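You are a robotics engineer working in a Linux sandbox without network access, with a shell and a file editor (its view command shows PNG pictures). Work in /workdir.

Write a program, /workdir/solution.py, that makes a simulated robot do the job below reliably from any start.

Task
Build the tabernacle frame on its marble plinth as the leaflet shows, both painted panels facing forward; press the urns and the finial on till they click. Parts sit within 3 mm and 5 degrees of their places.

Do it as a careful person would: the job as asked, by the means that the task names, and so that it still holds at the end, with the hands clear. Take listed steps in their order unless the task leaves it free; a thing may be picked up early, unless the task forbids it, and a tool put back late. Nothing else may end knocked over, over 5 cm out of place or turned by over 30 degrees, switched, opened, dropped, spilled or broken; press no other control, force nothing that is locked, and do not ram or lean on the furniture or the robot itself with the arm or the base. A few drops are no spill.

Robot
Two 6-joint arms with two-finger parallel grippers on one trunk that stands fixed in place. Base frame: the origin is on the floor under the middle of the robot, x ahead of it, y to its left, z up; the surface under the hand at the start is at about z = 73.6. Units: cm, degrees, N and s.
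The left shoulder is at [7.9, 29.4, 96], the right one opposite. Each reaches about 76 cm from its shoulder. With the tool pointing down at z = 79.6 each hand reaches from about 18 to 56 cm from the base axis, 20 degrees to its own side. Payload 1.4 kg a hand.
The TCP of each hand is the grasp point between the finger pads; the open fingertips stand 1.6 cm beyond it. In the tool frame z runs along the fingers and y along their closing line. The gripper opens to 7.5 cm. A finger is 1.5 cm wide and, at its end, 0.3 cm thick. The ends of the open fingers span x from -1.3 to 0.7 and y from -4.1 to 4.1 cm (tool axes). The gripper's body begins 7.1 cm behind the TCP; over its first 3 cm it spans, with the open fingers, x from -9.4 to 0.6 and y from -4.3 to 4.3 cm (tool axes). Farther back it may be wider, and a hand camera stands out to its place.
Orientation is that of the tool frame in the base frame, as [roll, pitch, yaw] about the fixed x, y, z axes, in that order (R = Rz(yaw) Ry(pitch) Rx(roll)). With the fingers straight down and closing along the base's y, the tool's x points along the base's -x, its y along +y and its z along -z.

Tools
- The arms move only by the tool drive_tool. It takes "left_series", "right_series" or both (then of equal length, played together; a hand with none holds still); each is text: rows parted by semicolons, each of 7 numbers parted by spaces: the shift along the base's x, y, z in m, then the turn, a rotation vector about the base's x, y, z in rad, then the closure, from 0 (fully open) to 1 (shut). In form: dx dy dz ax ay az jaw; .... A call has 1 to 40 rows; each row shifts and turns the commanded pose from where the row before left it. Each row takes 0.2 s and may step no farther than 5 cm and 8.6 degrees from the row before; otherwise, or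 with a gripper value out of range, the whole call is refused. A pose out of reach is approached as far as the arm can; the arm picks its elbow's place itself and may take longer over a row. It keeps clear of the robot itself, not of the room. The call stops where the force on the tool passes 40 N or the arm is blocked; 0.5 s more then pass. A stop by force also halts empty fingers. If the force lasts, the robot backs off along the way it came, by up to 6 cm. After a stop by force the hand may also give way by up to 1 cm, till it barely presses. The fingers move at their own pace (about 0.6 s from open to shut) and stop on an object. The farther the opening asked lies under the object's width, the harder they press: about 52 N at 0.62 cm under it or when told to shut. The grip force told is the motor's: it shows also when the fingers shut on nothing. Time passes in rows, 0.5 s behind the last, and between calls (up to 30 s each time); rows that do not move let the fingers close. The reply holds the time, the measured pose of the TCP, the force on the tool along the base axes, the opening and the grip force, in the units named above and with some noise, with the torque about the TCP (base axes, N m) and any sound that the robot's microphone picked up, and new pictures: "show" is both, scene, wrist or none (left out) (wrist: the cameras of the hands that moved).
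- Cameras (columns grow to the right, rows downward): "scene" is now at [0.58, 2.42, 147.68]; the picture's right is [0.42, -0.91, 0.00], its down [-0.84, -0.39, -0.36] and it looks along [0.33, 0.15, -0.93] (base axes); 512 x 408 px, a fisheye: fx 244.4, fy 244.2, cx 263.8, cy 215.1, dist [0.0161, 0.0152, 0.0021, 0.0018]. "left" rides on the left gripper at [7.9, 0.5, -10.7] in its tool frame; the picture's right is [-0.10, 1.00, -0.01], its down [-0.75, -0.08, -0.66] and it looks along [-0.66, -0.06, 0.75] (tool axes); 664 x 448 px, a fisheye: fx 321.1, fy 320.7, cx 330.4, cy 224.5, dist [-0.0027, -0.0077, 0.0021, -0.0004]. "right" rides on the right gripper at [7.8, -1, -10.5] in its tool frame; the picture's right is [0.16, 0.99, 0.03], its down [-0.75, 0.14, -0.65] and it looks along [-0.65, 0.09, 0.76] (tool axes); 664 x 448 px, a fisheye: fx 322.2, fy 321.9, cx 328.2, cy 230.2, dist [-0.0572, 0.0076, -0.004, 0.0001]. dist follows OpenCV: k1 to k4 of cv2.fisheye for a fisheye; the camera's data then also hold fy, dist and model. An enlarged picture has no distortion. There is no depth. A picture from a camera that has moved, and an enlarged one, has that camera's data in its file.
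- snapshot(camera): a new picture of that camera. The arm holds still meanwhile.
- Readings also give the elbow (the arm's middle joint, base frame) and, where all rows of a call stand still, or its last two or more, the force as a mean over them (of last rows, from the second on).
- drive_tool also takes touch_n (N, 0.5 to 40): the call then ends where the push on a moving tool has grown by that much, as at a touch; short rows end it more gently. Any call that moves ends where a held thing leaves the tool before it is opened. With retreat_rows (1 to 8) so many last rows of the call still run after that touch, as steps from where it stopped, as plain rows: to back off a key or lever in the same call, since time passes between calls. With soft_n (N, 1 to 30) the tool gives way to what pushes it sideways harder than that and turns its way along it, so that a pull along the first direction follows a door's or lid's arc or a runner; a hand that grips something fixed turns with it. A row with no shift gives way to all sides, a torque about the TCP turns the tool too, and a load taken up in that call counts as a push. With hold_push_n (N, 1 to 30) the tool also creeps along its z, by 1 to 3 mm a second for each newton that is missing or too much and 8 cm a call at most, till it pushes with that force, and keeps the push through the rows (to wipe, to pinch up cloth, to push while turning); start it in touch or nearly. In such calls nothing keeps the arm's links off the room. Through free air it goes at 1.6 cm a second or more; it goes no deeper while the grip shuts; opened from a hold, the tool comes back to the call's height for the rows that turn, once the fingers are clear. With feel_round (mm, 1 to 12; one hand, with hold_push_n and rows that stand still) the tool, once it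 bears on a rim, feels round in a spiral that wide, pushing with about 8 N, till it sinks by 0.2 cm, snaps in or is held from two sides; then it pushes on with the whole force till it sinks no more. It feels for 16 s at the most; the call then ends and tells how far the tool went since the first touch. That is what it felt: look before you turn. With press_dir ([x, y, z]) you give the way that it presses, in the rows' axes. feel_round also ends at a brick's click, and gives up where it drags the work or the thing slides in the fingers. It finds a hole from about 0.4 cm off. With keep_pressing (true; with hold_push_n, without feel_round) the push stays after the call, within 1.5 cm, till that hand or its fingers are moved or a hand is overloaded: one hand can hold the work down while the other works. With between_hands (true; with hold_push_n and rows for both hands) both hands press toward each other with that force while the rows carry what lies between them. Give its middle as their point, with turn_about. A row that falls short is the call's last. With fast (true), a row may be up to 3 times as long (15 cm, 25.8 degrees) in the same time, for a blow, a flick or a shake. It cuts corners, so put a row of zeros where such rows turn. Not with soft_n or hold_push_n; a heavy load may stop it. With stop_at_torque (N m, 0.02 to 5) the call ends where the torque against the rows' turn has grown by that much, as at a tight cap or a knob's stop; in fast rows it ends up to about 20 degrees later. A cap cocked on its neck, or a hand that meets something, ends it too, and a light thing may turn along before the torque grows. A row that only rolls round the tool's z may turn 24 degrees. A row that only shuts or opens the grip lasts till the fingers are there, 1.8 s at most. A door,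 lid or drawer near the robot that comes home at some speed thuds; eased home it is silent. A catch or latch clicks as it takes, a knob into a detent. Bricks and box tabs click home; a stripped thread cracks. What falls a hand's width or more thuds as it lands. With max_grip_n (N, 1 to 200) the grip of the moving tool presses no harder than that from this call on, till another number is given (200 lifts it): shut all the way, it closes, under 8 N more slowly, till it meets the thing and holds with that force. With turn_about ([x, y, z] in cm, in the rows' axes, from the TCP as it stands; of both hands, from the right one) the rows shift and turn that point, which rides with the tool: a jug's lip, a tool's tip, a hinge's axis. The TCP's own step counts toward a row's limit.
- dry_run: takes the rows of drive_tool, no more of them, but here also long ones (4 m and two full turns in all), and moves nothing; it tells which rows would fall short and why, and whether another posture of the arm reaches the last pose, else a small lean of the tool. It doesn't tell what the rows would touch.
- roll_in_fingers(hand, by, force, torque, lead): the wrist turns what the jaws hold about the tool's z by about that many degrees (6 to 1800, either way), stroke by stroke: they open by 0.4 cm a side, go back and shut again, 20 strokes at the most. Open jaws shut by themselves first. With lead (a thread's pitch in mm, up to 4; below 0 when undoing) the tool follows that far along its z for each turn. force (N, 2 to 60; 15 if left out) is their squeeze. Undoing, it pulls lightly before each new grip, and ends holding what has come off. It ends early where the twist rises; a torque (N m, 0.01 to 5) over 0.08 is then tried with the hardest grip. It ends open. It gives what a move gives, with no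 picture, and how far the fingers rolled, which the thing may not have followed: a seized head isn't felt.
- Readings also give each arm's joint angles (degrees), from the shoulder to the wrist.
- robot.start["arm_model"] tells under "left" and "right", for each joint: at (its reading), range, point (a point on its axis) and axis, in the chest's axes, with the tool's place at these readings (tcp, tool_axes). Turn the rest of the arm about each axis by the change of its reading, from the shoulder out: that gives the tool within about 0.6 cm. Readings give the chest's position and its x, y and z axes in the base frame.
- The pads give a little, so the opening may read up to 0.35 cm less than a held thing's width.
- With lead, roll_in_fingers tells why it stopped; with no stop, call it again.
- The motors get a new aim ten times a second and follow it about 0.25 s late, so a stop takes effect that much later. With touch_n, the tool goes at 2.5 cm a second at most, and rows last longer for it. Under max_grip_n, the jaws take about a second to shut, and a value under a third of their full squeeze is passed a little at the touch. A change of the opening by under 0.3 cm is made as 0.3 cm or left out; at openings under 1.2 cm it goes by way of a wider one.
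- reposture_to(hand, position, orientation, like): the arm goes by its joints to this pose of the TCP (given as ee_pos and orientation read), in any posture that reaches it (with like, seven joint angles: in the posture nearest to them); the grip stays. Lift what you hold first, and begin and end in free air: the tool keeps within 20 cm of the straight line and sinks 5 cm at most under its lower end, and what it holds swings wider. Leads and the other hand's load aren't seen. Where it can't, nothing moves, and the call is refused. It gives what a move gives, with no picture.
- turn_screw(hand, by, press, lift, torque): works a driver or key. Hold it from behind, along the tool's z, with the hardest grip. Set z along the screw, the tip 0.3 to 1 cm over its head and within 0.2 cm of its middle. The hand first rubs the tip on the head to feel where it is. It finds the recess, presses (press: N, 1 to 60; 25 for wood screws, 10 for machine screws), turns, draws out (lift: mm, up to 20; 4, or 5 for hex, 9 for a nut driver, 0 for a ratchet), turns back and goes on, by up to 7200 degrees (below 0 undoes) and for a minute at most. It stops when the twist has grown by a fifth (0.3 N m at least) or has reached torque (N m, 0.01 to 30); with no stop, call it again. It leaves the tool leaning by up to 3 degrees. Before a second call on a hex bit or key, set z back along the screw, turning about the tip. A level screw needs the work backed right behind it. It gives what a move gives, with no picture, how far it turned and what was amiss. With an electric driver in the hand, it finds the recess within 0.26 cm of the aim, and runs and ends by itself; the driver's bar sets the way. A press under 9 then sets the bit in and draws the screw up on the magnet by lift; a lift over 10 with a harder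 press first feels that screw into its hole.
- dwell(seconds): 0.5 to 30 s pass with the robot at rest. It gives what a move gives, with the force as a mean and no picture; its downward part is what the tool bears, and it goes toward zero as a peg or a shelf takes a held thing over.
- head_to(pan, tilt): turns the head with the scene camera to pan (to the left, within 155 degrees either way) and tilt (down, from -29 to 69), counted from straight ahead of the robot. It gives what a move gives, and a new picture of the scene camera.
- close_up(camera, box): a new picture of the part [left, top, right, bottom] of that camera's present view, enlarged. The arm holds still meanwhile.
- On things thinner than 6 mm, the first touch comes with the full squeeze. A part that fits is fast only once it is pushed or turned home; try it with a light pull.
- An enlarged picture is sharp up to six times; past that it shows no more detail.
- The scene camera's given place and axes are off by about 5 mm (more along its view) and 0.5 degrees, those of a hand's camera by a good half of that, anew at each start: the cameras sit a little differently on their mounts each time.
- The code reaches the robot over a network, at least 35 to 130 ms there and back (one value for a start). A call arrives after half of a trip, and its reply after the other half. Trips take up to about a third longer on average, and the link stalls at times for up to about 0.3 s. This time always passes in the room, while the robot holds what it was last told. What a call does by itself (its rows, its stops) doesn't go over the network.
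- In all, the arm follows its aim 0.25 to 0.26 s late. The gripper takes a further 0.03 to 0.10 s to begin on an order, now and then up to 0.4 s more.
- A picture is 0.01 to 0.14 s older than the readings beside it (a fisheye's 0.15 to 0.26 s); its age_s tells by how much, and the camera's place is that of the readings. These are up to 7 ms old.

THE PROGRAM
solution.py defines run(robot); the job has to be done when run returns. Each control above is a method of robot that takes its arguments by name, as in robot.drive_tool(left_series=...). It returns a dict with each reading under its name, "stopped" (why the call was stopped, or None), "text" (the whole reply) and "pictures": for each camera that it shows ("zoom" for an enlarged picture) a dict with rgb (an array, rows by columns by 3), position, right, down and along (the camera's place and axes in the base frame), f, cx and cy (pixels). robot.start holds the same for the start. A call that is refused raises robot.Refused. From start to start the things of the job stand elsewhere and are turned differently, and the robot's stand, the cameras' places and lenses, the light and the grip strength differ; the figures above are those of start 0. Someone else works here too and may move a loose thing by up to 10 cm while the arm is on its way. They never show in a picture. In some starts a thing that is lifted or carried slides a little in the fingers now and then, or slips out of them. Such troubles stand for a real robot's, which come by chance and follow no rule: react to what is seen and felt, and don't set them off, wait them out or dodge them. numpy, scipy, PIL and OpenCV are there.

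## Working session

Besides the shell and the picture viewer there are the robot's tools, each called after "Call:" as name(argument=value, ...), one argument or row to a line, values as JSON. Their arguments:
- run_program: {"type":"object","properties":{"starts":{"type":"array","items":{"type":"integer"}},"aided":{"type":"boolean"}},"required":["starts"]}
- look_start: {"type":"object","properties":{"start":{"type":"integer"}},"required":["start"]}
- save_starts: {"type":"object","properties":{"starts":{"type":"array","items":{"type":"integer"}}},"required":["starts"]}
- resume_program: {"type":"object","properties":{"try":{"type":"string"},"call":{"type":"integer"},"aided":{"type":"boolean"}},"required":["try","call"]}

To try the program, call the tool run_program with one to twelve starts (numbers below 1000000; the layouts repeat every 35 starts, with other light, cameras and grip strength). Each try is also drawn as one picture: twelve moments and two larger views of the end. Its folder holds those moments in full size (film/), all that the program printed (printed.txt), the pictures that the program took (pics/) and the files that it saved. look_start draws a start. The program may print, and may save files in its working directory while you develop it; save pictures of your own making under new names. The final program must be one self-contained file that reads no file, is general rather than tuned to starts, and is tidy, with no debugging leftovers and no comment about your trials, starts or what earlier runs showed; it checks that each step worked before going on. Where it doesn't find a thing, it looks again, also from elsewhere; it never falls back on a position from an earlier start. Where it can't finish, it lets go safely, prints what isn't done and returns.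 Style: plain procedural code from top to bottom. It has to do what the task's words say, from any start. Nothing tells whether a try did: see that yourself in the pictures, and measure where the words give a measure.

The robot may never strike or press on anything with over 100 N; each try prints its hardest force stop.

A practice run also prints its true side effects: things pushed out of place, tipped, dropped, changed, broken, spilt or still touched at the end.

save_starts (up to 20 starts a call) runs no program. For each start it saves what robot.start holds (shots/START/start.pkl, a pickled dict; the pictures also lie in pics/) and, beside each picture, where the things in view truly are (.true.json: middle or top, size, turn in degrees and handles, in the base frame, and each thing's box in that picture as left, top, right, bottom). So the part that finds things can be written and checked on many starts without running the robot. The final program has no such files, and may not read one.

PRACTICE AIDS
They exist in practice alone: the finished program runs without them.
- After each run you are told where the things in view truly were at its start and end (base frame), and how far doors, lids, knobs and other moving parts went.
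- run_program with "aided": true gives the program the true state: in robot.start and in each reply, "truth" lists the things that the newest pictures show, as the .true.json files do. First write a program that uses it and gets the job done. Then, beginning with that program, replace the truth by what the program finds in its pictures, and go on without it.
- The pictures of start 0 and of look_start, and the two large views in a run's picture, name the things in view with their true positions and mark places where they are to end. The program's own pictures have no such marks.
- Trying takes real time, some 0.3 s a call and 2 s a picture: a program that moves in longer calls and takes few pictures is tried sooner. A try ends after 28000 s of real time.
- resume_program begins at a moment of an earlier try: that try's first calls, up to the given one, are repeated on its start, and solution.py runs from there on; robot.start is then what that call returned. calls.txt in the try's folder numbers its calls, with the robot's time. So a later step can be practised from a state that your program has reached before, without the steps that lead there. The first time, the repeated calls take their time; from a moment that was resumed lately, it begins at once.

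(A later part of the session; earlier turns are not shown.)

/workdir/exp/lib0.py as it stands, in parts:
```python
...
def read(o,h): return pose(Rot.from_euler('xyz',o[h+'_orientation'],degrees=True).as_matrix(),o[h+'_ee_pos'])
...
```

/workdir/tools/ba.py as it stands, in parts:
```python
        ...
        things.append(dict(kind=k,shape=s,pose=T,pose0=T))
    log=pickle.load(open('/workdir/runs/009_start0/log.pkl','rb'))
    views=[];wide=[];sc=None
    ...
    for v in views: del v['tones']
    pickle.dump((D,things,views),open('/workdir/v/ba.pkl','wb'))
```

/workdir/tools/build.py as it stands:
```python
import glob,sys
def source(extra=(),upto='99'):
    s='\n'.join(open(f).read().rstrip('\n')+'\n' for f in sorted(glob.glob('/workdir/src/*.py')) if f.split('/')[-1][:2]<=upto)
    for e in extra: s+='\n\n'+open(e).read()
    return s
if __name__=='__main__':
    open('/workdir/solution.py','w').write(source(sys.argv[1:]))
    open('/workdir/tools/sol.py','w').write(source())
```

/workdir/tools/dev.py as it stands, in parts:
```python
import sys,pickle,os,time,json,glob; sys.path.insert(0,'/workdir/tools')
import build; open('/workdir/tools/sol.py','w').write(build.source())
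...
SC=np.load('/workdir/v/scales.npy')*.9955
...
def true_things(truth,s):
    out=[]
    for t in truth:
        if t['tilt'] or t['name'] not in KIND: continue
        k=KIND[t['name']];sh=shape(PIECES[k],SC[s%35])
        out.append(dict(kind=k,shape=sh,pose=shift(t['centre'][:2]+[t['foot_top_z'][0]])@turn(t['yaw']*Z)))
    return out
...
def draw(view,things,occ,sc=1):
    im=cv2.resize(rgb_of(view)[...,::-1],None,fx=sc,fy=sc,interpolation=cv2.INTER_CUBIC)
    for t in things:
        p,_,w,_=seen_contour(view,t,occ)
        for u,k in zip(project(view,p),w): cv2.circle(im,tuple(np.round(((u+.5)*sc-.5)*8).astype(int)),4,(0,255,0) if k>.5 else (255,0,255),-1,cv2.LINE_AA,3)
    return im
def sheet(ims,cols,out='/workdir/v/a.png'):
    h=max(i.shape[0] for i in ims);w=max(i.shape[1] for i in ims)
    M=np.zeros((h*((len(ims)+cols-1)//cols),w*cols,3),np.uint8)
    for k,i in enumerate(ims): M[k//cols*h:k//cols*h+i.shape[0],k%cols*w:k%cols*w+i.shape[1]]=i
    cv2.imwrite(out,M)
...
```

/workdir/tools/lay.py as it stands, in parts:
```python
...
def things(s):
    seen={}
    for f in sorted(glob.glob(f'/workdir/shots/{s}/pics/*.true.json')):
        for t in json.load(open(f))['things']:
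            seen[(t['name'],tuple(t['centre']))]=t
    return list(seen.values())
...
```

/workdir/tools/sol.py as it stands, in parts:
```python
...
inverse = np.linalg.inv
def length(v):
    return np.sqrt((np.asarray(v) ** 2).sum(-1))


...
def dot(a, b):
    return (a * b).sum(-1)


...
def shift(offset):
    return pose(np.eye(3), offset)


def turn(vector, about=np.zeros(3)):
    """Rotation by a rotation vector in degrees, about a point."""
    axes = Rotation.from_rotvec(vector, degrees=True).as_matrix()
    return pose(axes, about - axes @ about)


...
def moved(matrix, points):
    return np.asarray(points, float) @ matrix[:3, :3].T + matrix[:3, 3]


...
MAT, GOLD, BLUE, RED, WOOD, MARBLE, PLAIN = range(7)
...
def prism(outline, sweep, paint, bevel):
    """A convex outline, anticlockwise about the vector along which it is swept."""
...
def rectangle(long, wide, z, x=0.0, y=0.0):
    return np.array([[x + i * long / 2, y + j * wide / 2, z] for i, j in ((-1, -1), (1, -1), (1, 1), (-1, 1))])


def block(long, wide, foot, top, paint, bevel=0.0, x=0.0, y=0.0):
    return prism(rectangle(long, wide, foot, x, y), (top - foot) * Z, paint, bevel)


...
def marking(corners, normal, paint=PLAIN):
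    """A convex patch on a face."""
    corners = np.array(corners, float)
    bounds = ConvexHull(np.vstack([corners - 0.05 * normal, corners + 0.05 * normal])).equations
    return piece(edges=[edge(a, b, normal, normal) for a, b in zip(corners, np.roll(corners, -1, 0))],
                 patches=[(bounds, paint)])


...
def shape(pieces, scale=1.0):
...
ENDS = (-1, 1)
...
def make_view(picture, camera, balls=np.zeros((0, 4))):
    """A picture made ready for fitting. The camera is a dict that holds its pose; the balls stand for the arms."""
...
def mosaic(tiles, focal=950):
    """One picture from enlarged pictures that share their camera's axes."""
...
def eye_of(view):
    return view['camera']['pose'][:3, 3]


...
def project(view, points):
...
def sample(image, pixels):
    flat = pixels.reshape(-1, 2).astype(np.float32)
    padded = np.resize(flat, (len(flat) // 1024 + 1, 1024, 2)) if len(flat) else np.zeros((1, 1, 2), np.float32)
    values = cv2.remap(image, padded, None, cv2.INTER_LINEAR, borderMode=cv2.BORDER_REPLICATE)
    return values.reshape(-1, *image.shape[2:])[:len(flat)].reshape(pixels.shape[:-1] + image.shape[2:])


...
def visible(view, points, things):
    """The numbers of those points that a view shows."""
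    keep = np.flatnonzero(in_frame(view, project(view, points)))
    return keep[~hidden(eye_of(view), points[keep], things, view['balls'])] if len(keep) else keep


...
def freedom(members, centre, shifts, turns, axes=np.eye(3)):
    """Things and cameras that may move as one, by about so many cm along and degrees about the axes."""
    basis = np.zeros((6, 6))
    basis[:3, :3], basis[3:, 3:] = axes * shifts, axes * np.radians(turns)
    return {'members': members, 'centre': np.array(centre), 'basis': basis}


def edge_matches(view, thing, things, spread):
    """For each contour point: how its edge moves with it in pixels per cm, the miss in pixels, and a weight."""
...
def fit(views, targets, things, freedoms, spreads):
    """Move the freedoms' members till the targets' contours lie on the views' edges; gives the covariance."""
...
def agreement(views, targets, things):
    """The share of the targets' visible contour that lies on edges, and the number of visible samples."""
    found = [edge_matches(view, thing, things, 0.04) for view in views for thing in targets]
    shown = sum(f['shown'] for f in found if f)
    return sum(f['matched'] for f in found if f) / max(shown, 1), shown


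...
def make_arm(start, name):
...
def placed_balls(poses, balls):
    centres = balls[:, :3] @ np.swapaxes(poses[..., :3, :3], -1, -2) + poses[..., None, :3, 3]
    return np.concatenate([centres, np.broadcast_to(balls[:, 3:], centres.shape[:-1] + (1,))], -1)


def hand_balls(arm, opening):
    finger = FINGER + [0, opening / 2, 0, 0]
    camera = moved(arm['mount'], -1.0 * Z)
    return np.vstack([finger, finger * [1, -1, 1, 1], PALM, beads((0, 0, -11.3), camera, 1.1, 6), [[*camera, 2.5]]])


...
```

View /workdir/v/a.png

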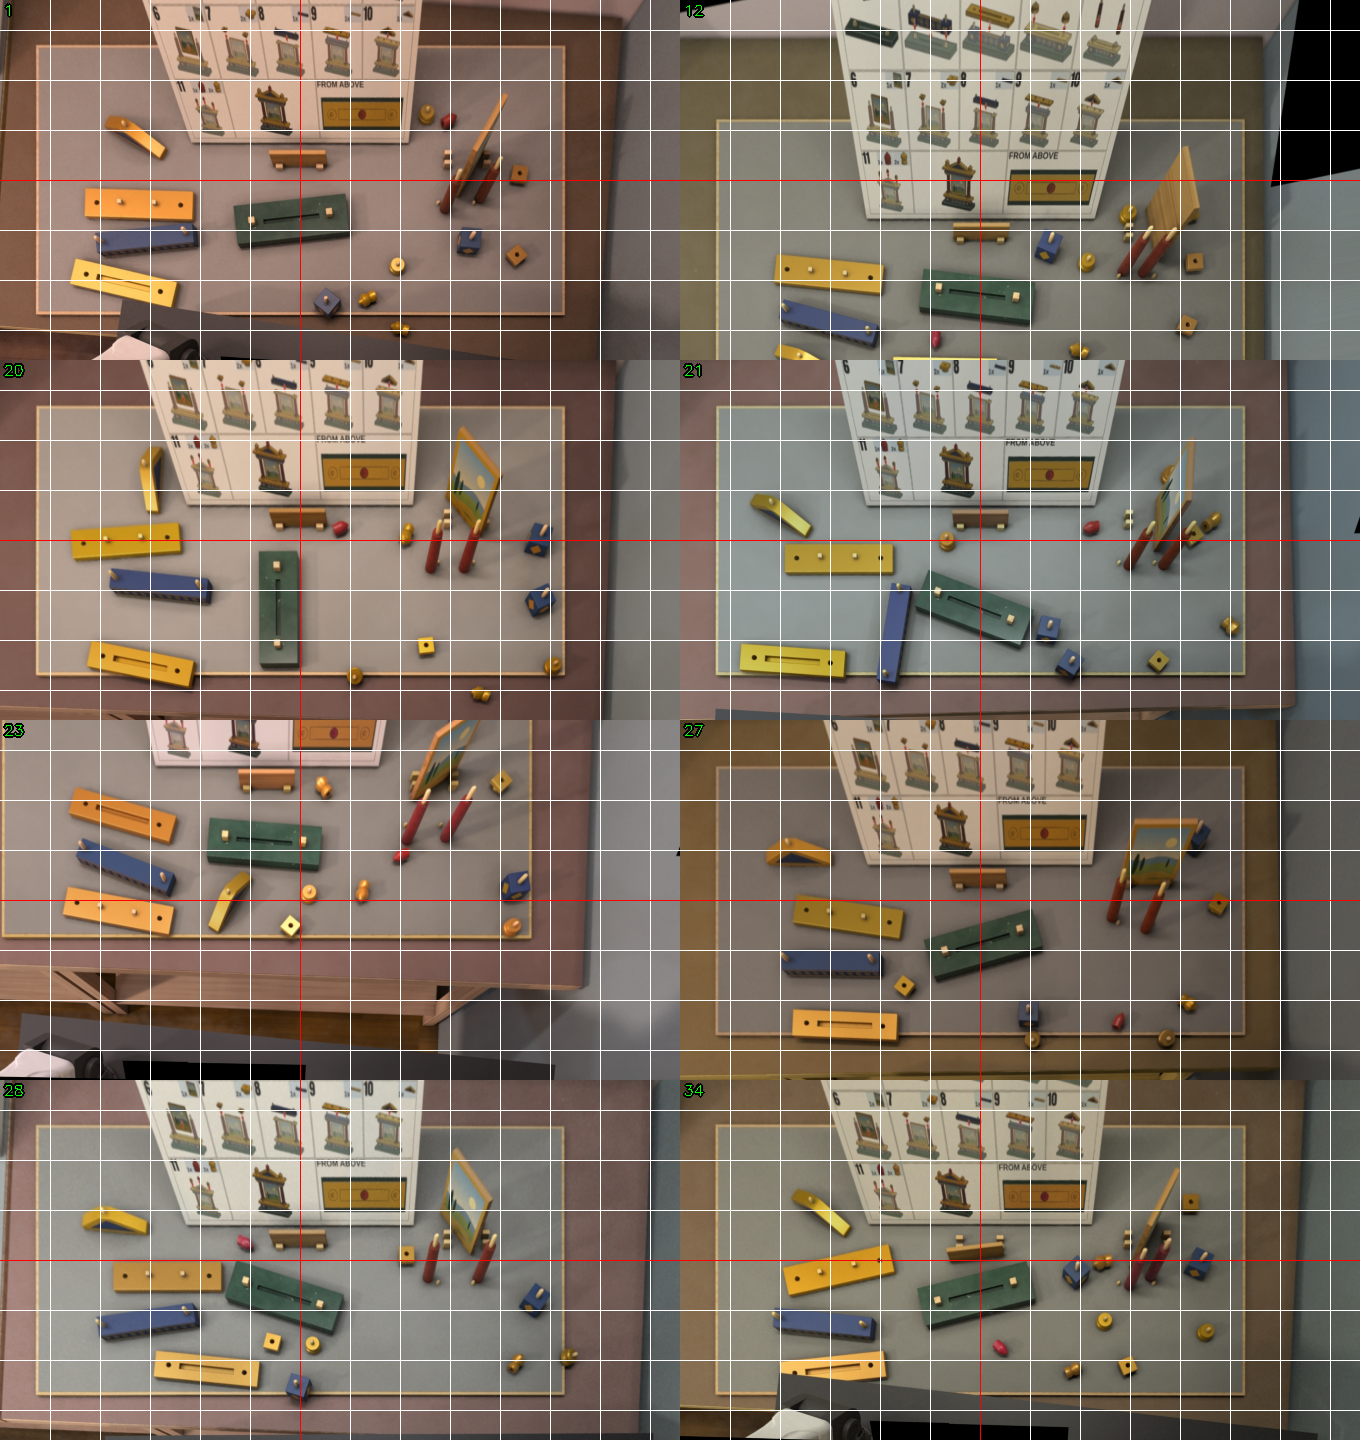

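```bash
cd /workdir && cat > /tmp/t4.py <<'EOF'
import sys; sys.path.insert(0,'/workdir/tools')
from dev import *
from scipy.optimize import minimize
M=pickle.load(open('/workdir/v/mats.pkl','rb'))
D=dict(L=106,W=54,b=.8,lw=45,ly=7.2,lh=33,lean=15,ax=3.5,ay=3.15,ag=.95,bx=32.9,bd=3.5,by=3.15,bg=1.05,bl=1.6,bw=.9,bh=1.2,px=27.7,qx=34.5,py=-4.5,ph=.9)
def mk(D):
    globals().update(D)
    c,s=np.cos(np.radians(lean)),np.sin(np.radians(lean))
    return [[block(L,W,-.8,0,PLAIN),marking(rectangle(L-2*b,W-2*b,0),Z)],
      [prism([(-lw/2,ly,0),(-lw/2,ly+lh*s+.2,0),(-lw/2,ly+lh*s,lh*c)],lw*X,PLAIN,0)],
      [block(bl,bw,0,bh,PLAIN,.05,x+i*d,y+j*g) for x,y,d,g in((0,ay,ax,ag),(bx,by,bd,bg)) for i in ENDS for j in ENDS]]
sol.SKIN_STEP=50
sets=[]
for s_ in [1,20,28,34]:
    o,tiles=pickle.load(open(f'/workdir/runs/010_start{s_}/survey.pkl','rb'))
    sets.append((s_,[make_view(mosaic(tiles),dict(pose=M[s_][0]))],true_things(o['truth'],s_),dict(pose=M[s_][1])))
_,_,views=pickle.load(open('/workdir/v/ba.pkl','rb'))
log=pickle.load(open('/workdir/runs/009_start0/log.pkl','rb'))
pics=[p for h,o,ims in log for p in ims]
st=pickle.load(open(f'/workdir/shots/0/start.pkl','rb'));arms={h:make_arm(st,h) for h in('left','right')}
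V=[]
for p,v in zip(pics,views):
    cam=v['camera'];h=cam['hand']
    if h=='scene' or 'dist' in p:
        V.append(make_view(p,cam,*([placed_balls(cam['pose']@inverse(cam['mount']),hand_balls(arms[h],7.5))] if h!='scene' else [])))
del views,log,pics
T0=true_things(lay.things(0),0);ap=[t for t in T0 if t['kind']=='apron'][0]
sets.append((0,V,T0,dict(pose=ap['pose']@turn(180*Z)@shift(-3.15*Y))))
for sp in (.8,.6,.5,.4,.3,.2,.15,.1,.07,.05):
    keys=list(D);H=np.diag([1/(3. if k in('lean','lh') else .5)**2 for k in keys]);g=np.zeros(len(keys))
    def edges(D): return np.vstack([r for G in mk(D) for q in G for r in q['edges']])
    E0=edges(D);dE=[]
    for k in keys:
        e=edges({**D,k:D[k]+1e-5});dE.append((e-E0)[:,:3]/1e-5 if e.shape==E0.shape else 0*E0[:,:3])
    dE=np.array(dE)
    from scipy.spatial import cKDTree
    tree=cKDTree(E0[:,:3])
    for s_,vs,th,mat in sets:
        mat['shape']=shape(sum(mk(D),[]),SC[s_])
        fit(vs,[mat],th+[mat],[freedom([mat],mat['pose'][:3,3],[1,1,.01],[.001,.001,1])],[sp])
        for v in vs:
            f=edge_matches(v,mat,th+[mat],sp)
            if f is None: continue
            i=tree.query(moved(inverse(mat['pose']),f['points'])/SC[s_])[1]
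            J=dot(dE[:,i]@mat['pose'][:3,:3].T,f['rates']).T*SC[s_]
            H+=J.T@(J*f['trust'][:,None]);g+=J.T@(f['trust']*f['misses'])
    for k,d in zip(keys,np.linalg.solve(H,g)): D[k]+=d
print({k:round(float(v),2) for k,v in D.items()})
ims=[]
for s_,vs,th,mat in sets:
    print(s_,agreement(vs,[mat],th+[mat]))
    if s_ in(1,34): 
        im=draw(vs[0],[mat],th+[mat]);u=project(vs[0],moved(mat['pose'],[8,10,3])).astype(int)
        ims.append(im[max(0,u[1]-330):u[1]+170,u[0]-430:u[0]+430])
s_,vs,th,mat=sets[-1]
fis=[v for v in vs if v['camera']['hand']!='scene']
for P in ([0,3,0],[33,3,0]):
    v=min((v for v in fis if len(visible(v,moved(mat['pose'],[P])+4*Z,[]))),key=lambda v:length(eye_of(v)-moved(mat['pose'],P)))
    ims.append(draw(v,[mat],th+[mat],1.3)[::-1,::-1])
sheet(ims,2)
EOF
python /tmp/t4.py
```

```text
{'L': 105.72, 'W': 53.76, 'b': -0.05, 'lw': 42.25, 'ly': 7.26, 'lh': 31.89, 'lean': 20.71, 'ax': 4.0, 'ay': 2.84, 'ag': 0.5, 'bx': 32.96, 'bd': 3.76, 'by': 3.34, 'bg': 0.94, 'bl': 1.43, 'bw': 0.19, 'bh': 1.2, 'px': 27.7, 'qx': 34.5, 'py': -4.5, 'ph': 0.9}
1 (np.float64(0.7997541199543364), np.float64(3416.3))
20 (np.float64(0.7536037859211059), np.float64(3211.9))
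28 (np.float64(0.6776298308287325), np.float64(3387.1))
34 (np.float64(0.7585601918184743), np.float64(3419.8999999999996))
0 (np.float64(0.7519536271597516), np.float64(23881.219999999998))
```

View /workdir/v/a.png

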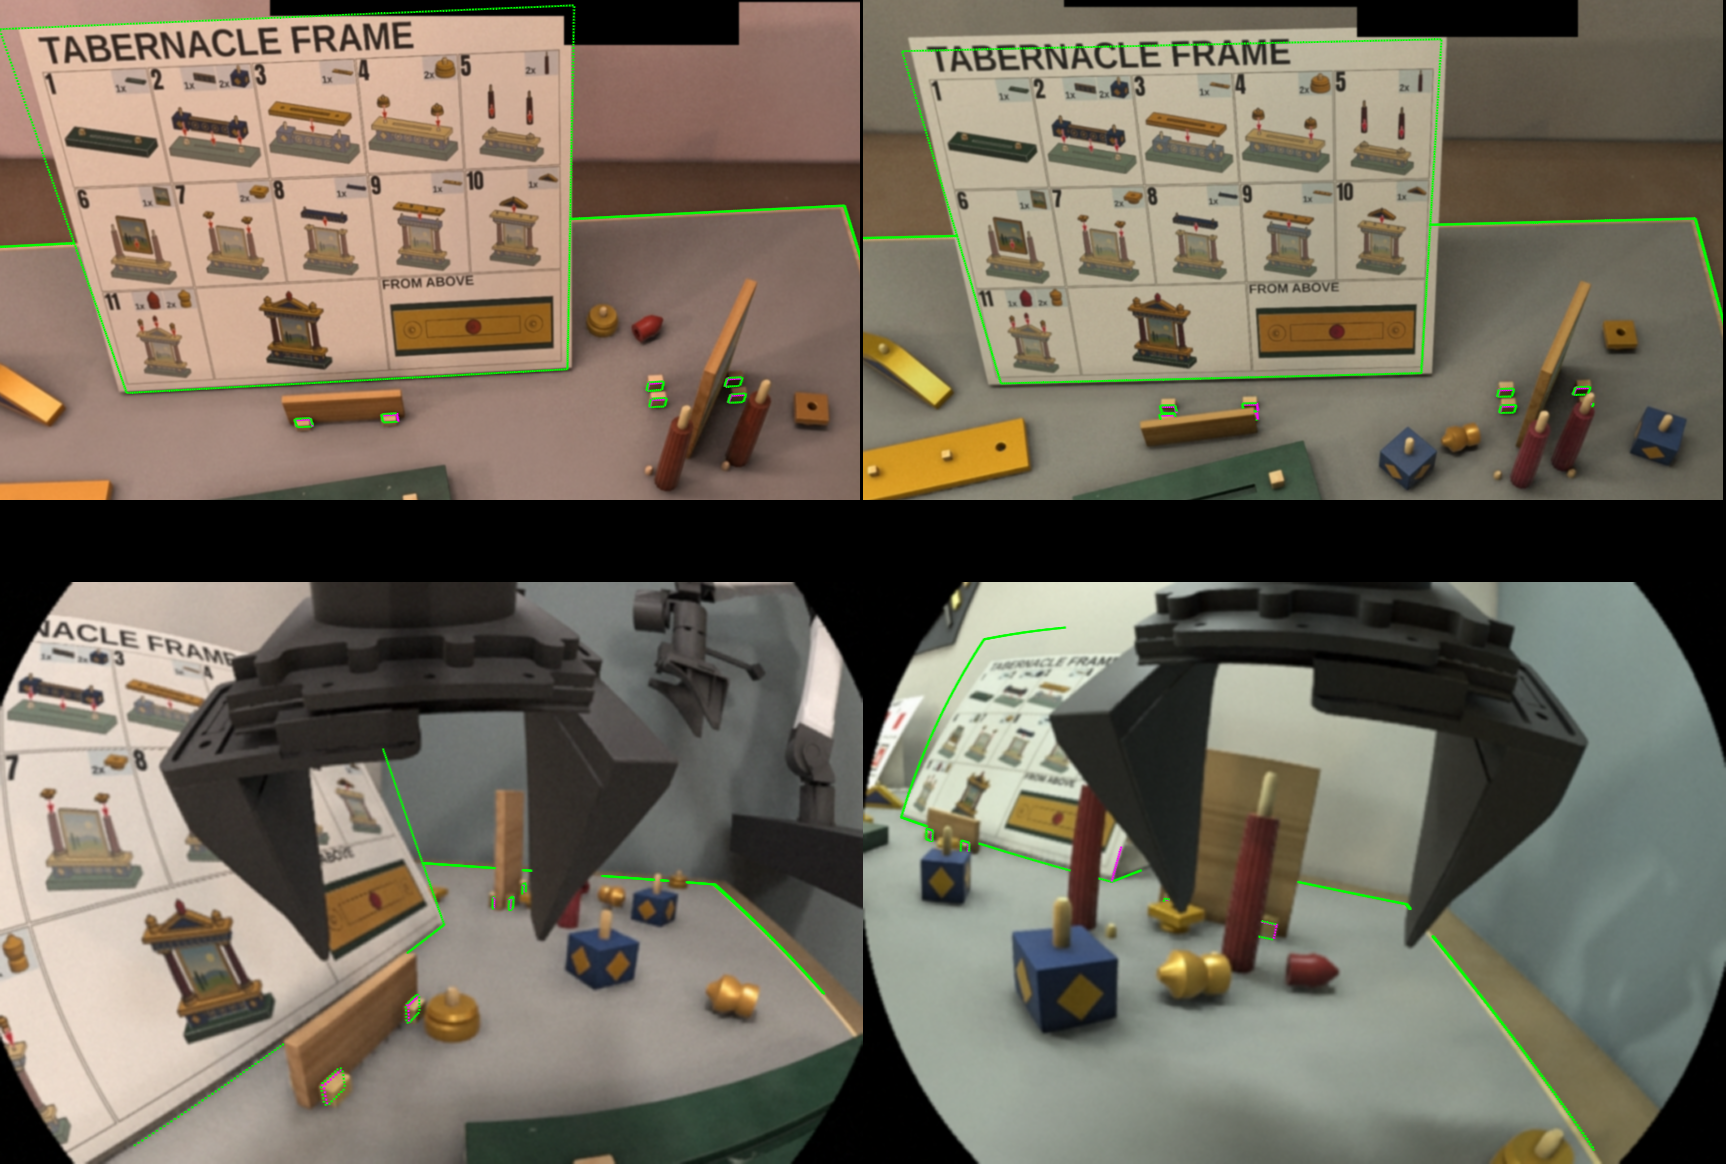

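```bash
cd /workdir && python - <<'EOF'
s=open('/tmp/t4.py').read()
s=s.replace("D=dict(L=106,W=54,b=.8,lw=45,ly=7.2,lh=33,lean=15,ax=3.5,ay=3.15,ag=.95,bx=32.9,bd=3.5,by=3.15,bg=1.05,bl=1.6,bw=.9,bh=1.2,px=27.7,qx=34.5,py=-4.5,ph=.9)","D=dict(L=105.8,W=53.8,b=.6,lw=42,ly=7.2,lh=31,lean=35,ax=3.9,ay=3.15,ag=.9,bx=32.96,bd=3.76,by=3.3,bg=1.0,bl=1.4,bw=.85,bh=1.2)")
s=s.replace("def mk(D):\n    globals().update(D)","def mk(D,k=1):\n    globals().update(D,lw=D['lw']/k,lh=D['lh']/k)")
s=s.replace("sum(mk(D),[]),SC[s_])","sum(mk(D,SC[s_]),[]),SC[s_])")
s=s.replace("H=np.diag([1/(3. if k in('lean','lh') else .5)**2 for k in keys])","H=np.diag([1/(3. if k in('lean','lh','lw','ly') else .1 if sp<.13 else 1e-5)**2 for k in keys])")
s=s.replace("(.8,.6,.5,.4,.3,.2,.15,.1,.07,.05)","(.8,.8,.6,.5,.4,.3,.2,.12,.1,.1,.07,.05)")
s=s.replace("sheet(ims,2)","sheet([cv2.resize(i,None,fx=.75,fy=.75,interpolation=cv2.INTER_AREA) for i in ims],2)")
open('/tmp/t4.py','w').write(s)
EOF
python /tmp/t4.py
```

```text
{'L': 105.71, 'W': 53.73, 'b': 0.5, 'lw': 42.4, 'ly': 7.18, 'lh': 29.35, 'lean': 31.54, 'ax': 4.0, 'ay': 2.96, 'ag': 0.87, 'bx': 32.98, 'bd': 3.79, 'by': 3.45, 'bg': 0.96, 'bl': 1.38, 'bw': 0.58, 'bh': 1.2}
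1 (np.float64(0.7379886952425813), np.float64(3396.8))
20 (np.float64(0.7424189833075636), np.float64(3169.1000000000004))
28 (np.float64(0.6860599248720756), np.float64(3380.8999999999996))
34 (np.float64(0.7913797650092299), np.float64(3412.8999999999996))
0 (np.float64(0.7321867331903897), np.float64(24480.489999999994))
```

View /workdir/v/a.png

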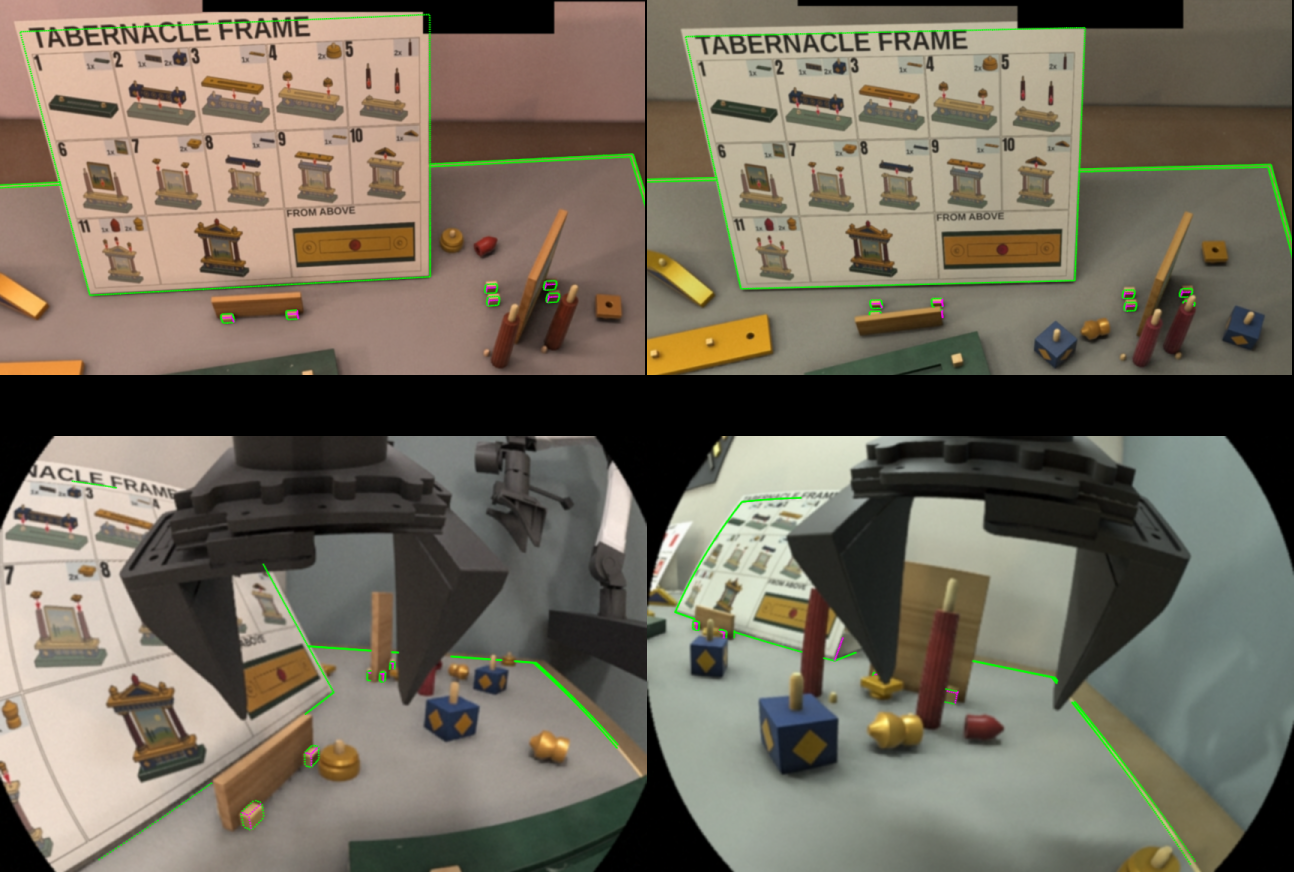

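```bash
cd /workdir
cat > /tmp/t5.py <<'EOF'
import sys; sys.path.insert(0,'/workdir/tools')
from dev import *
M=pickle.load(open('/workdir/v/mats.pkl','rb'))
for s in [1,20,21,27,28,34]:
    o,tiles=pickle.load(open(f'/workdir/runs/010_start{s}/survey.pkl','rb'))
    v=make_view(mosaic(tiles),dict(pose=M[s][0]))
    def at(x): return np.median(sample(v['tones'],project(v,moved(M[s][1],np.array([[x,y,0] for y in range(-24,24)])*SC[s]))),0)
    g=at(48)
    print(s,'border',at(52.6)-g,'table',at(55)-g,'wall',at(72)-g)
EOF
python /tmp/t5.py; ls src
```

```text
1 border [0.18 0.1  0.2 ] table [-0.36  0.11  0.15] wall [-0.03 -0.07 -0.07]
20 border [0.17 0.11 0.24] table [-0.38  0.15  0.08] wall [-0.01 -0.07 -0.07]
21 border [0.17 0.07 0.23] table [-0.23  0.19  0.14] wall [-0.01 -0.06 -0.09]
27 border [0.18 0.1  0.19] table [-0.18  0.11  0.28] wall [ 0.06 -0.06 -0.06]
28 border [0.15 0.12 0.27] table [-0.15  0.16  0.1 ] wall [-0.16 -0.06 -0.06]
34 border [0.16 0.12 0.25] table [-0.22  0.13  0.18] wall [-0.05 -0.07 -0.08]
00_head.py
10_geom.py
20_shapes.py
25_kit.py
30_camera.py
40_fit.py
60_arm.py
62_body.py
```

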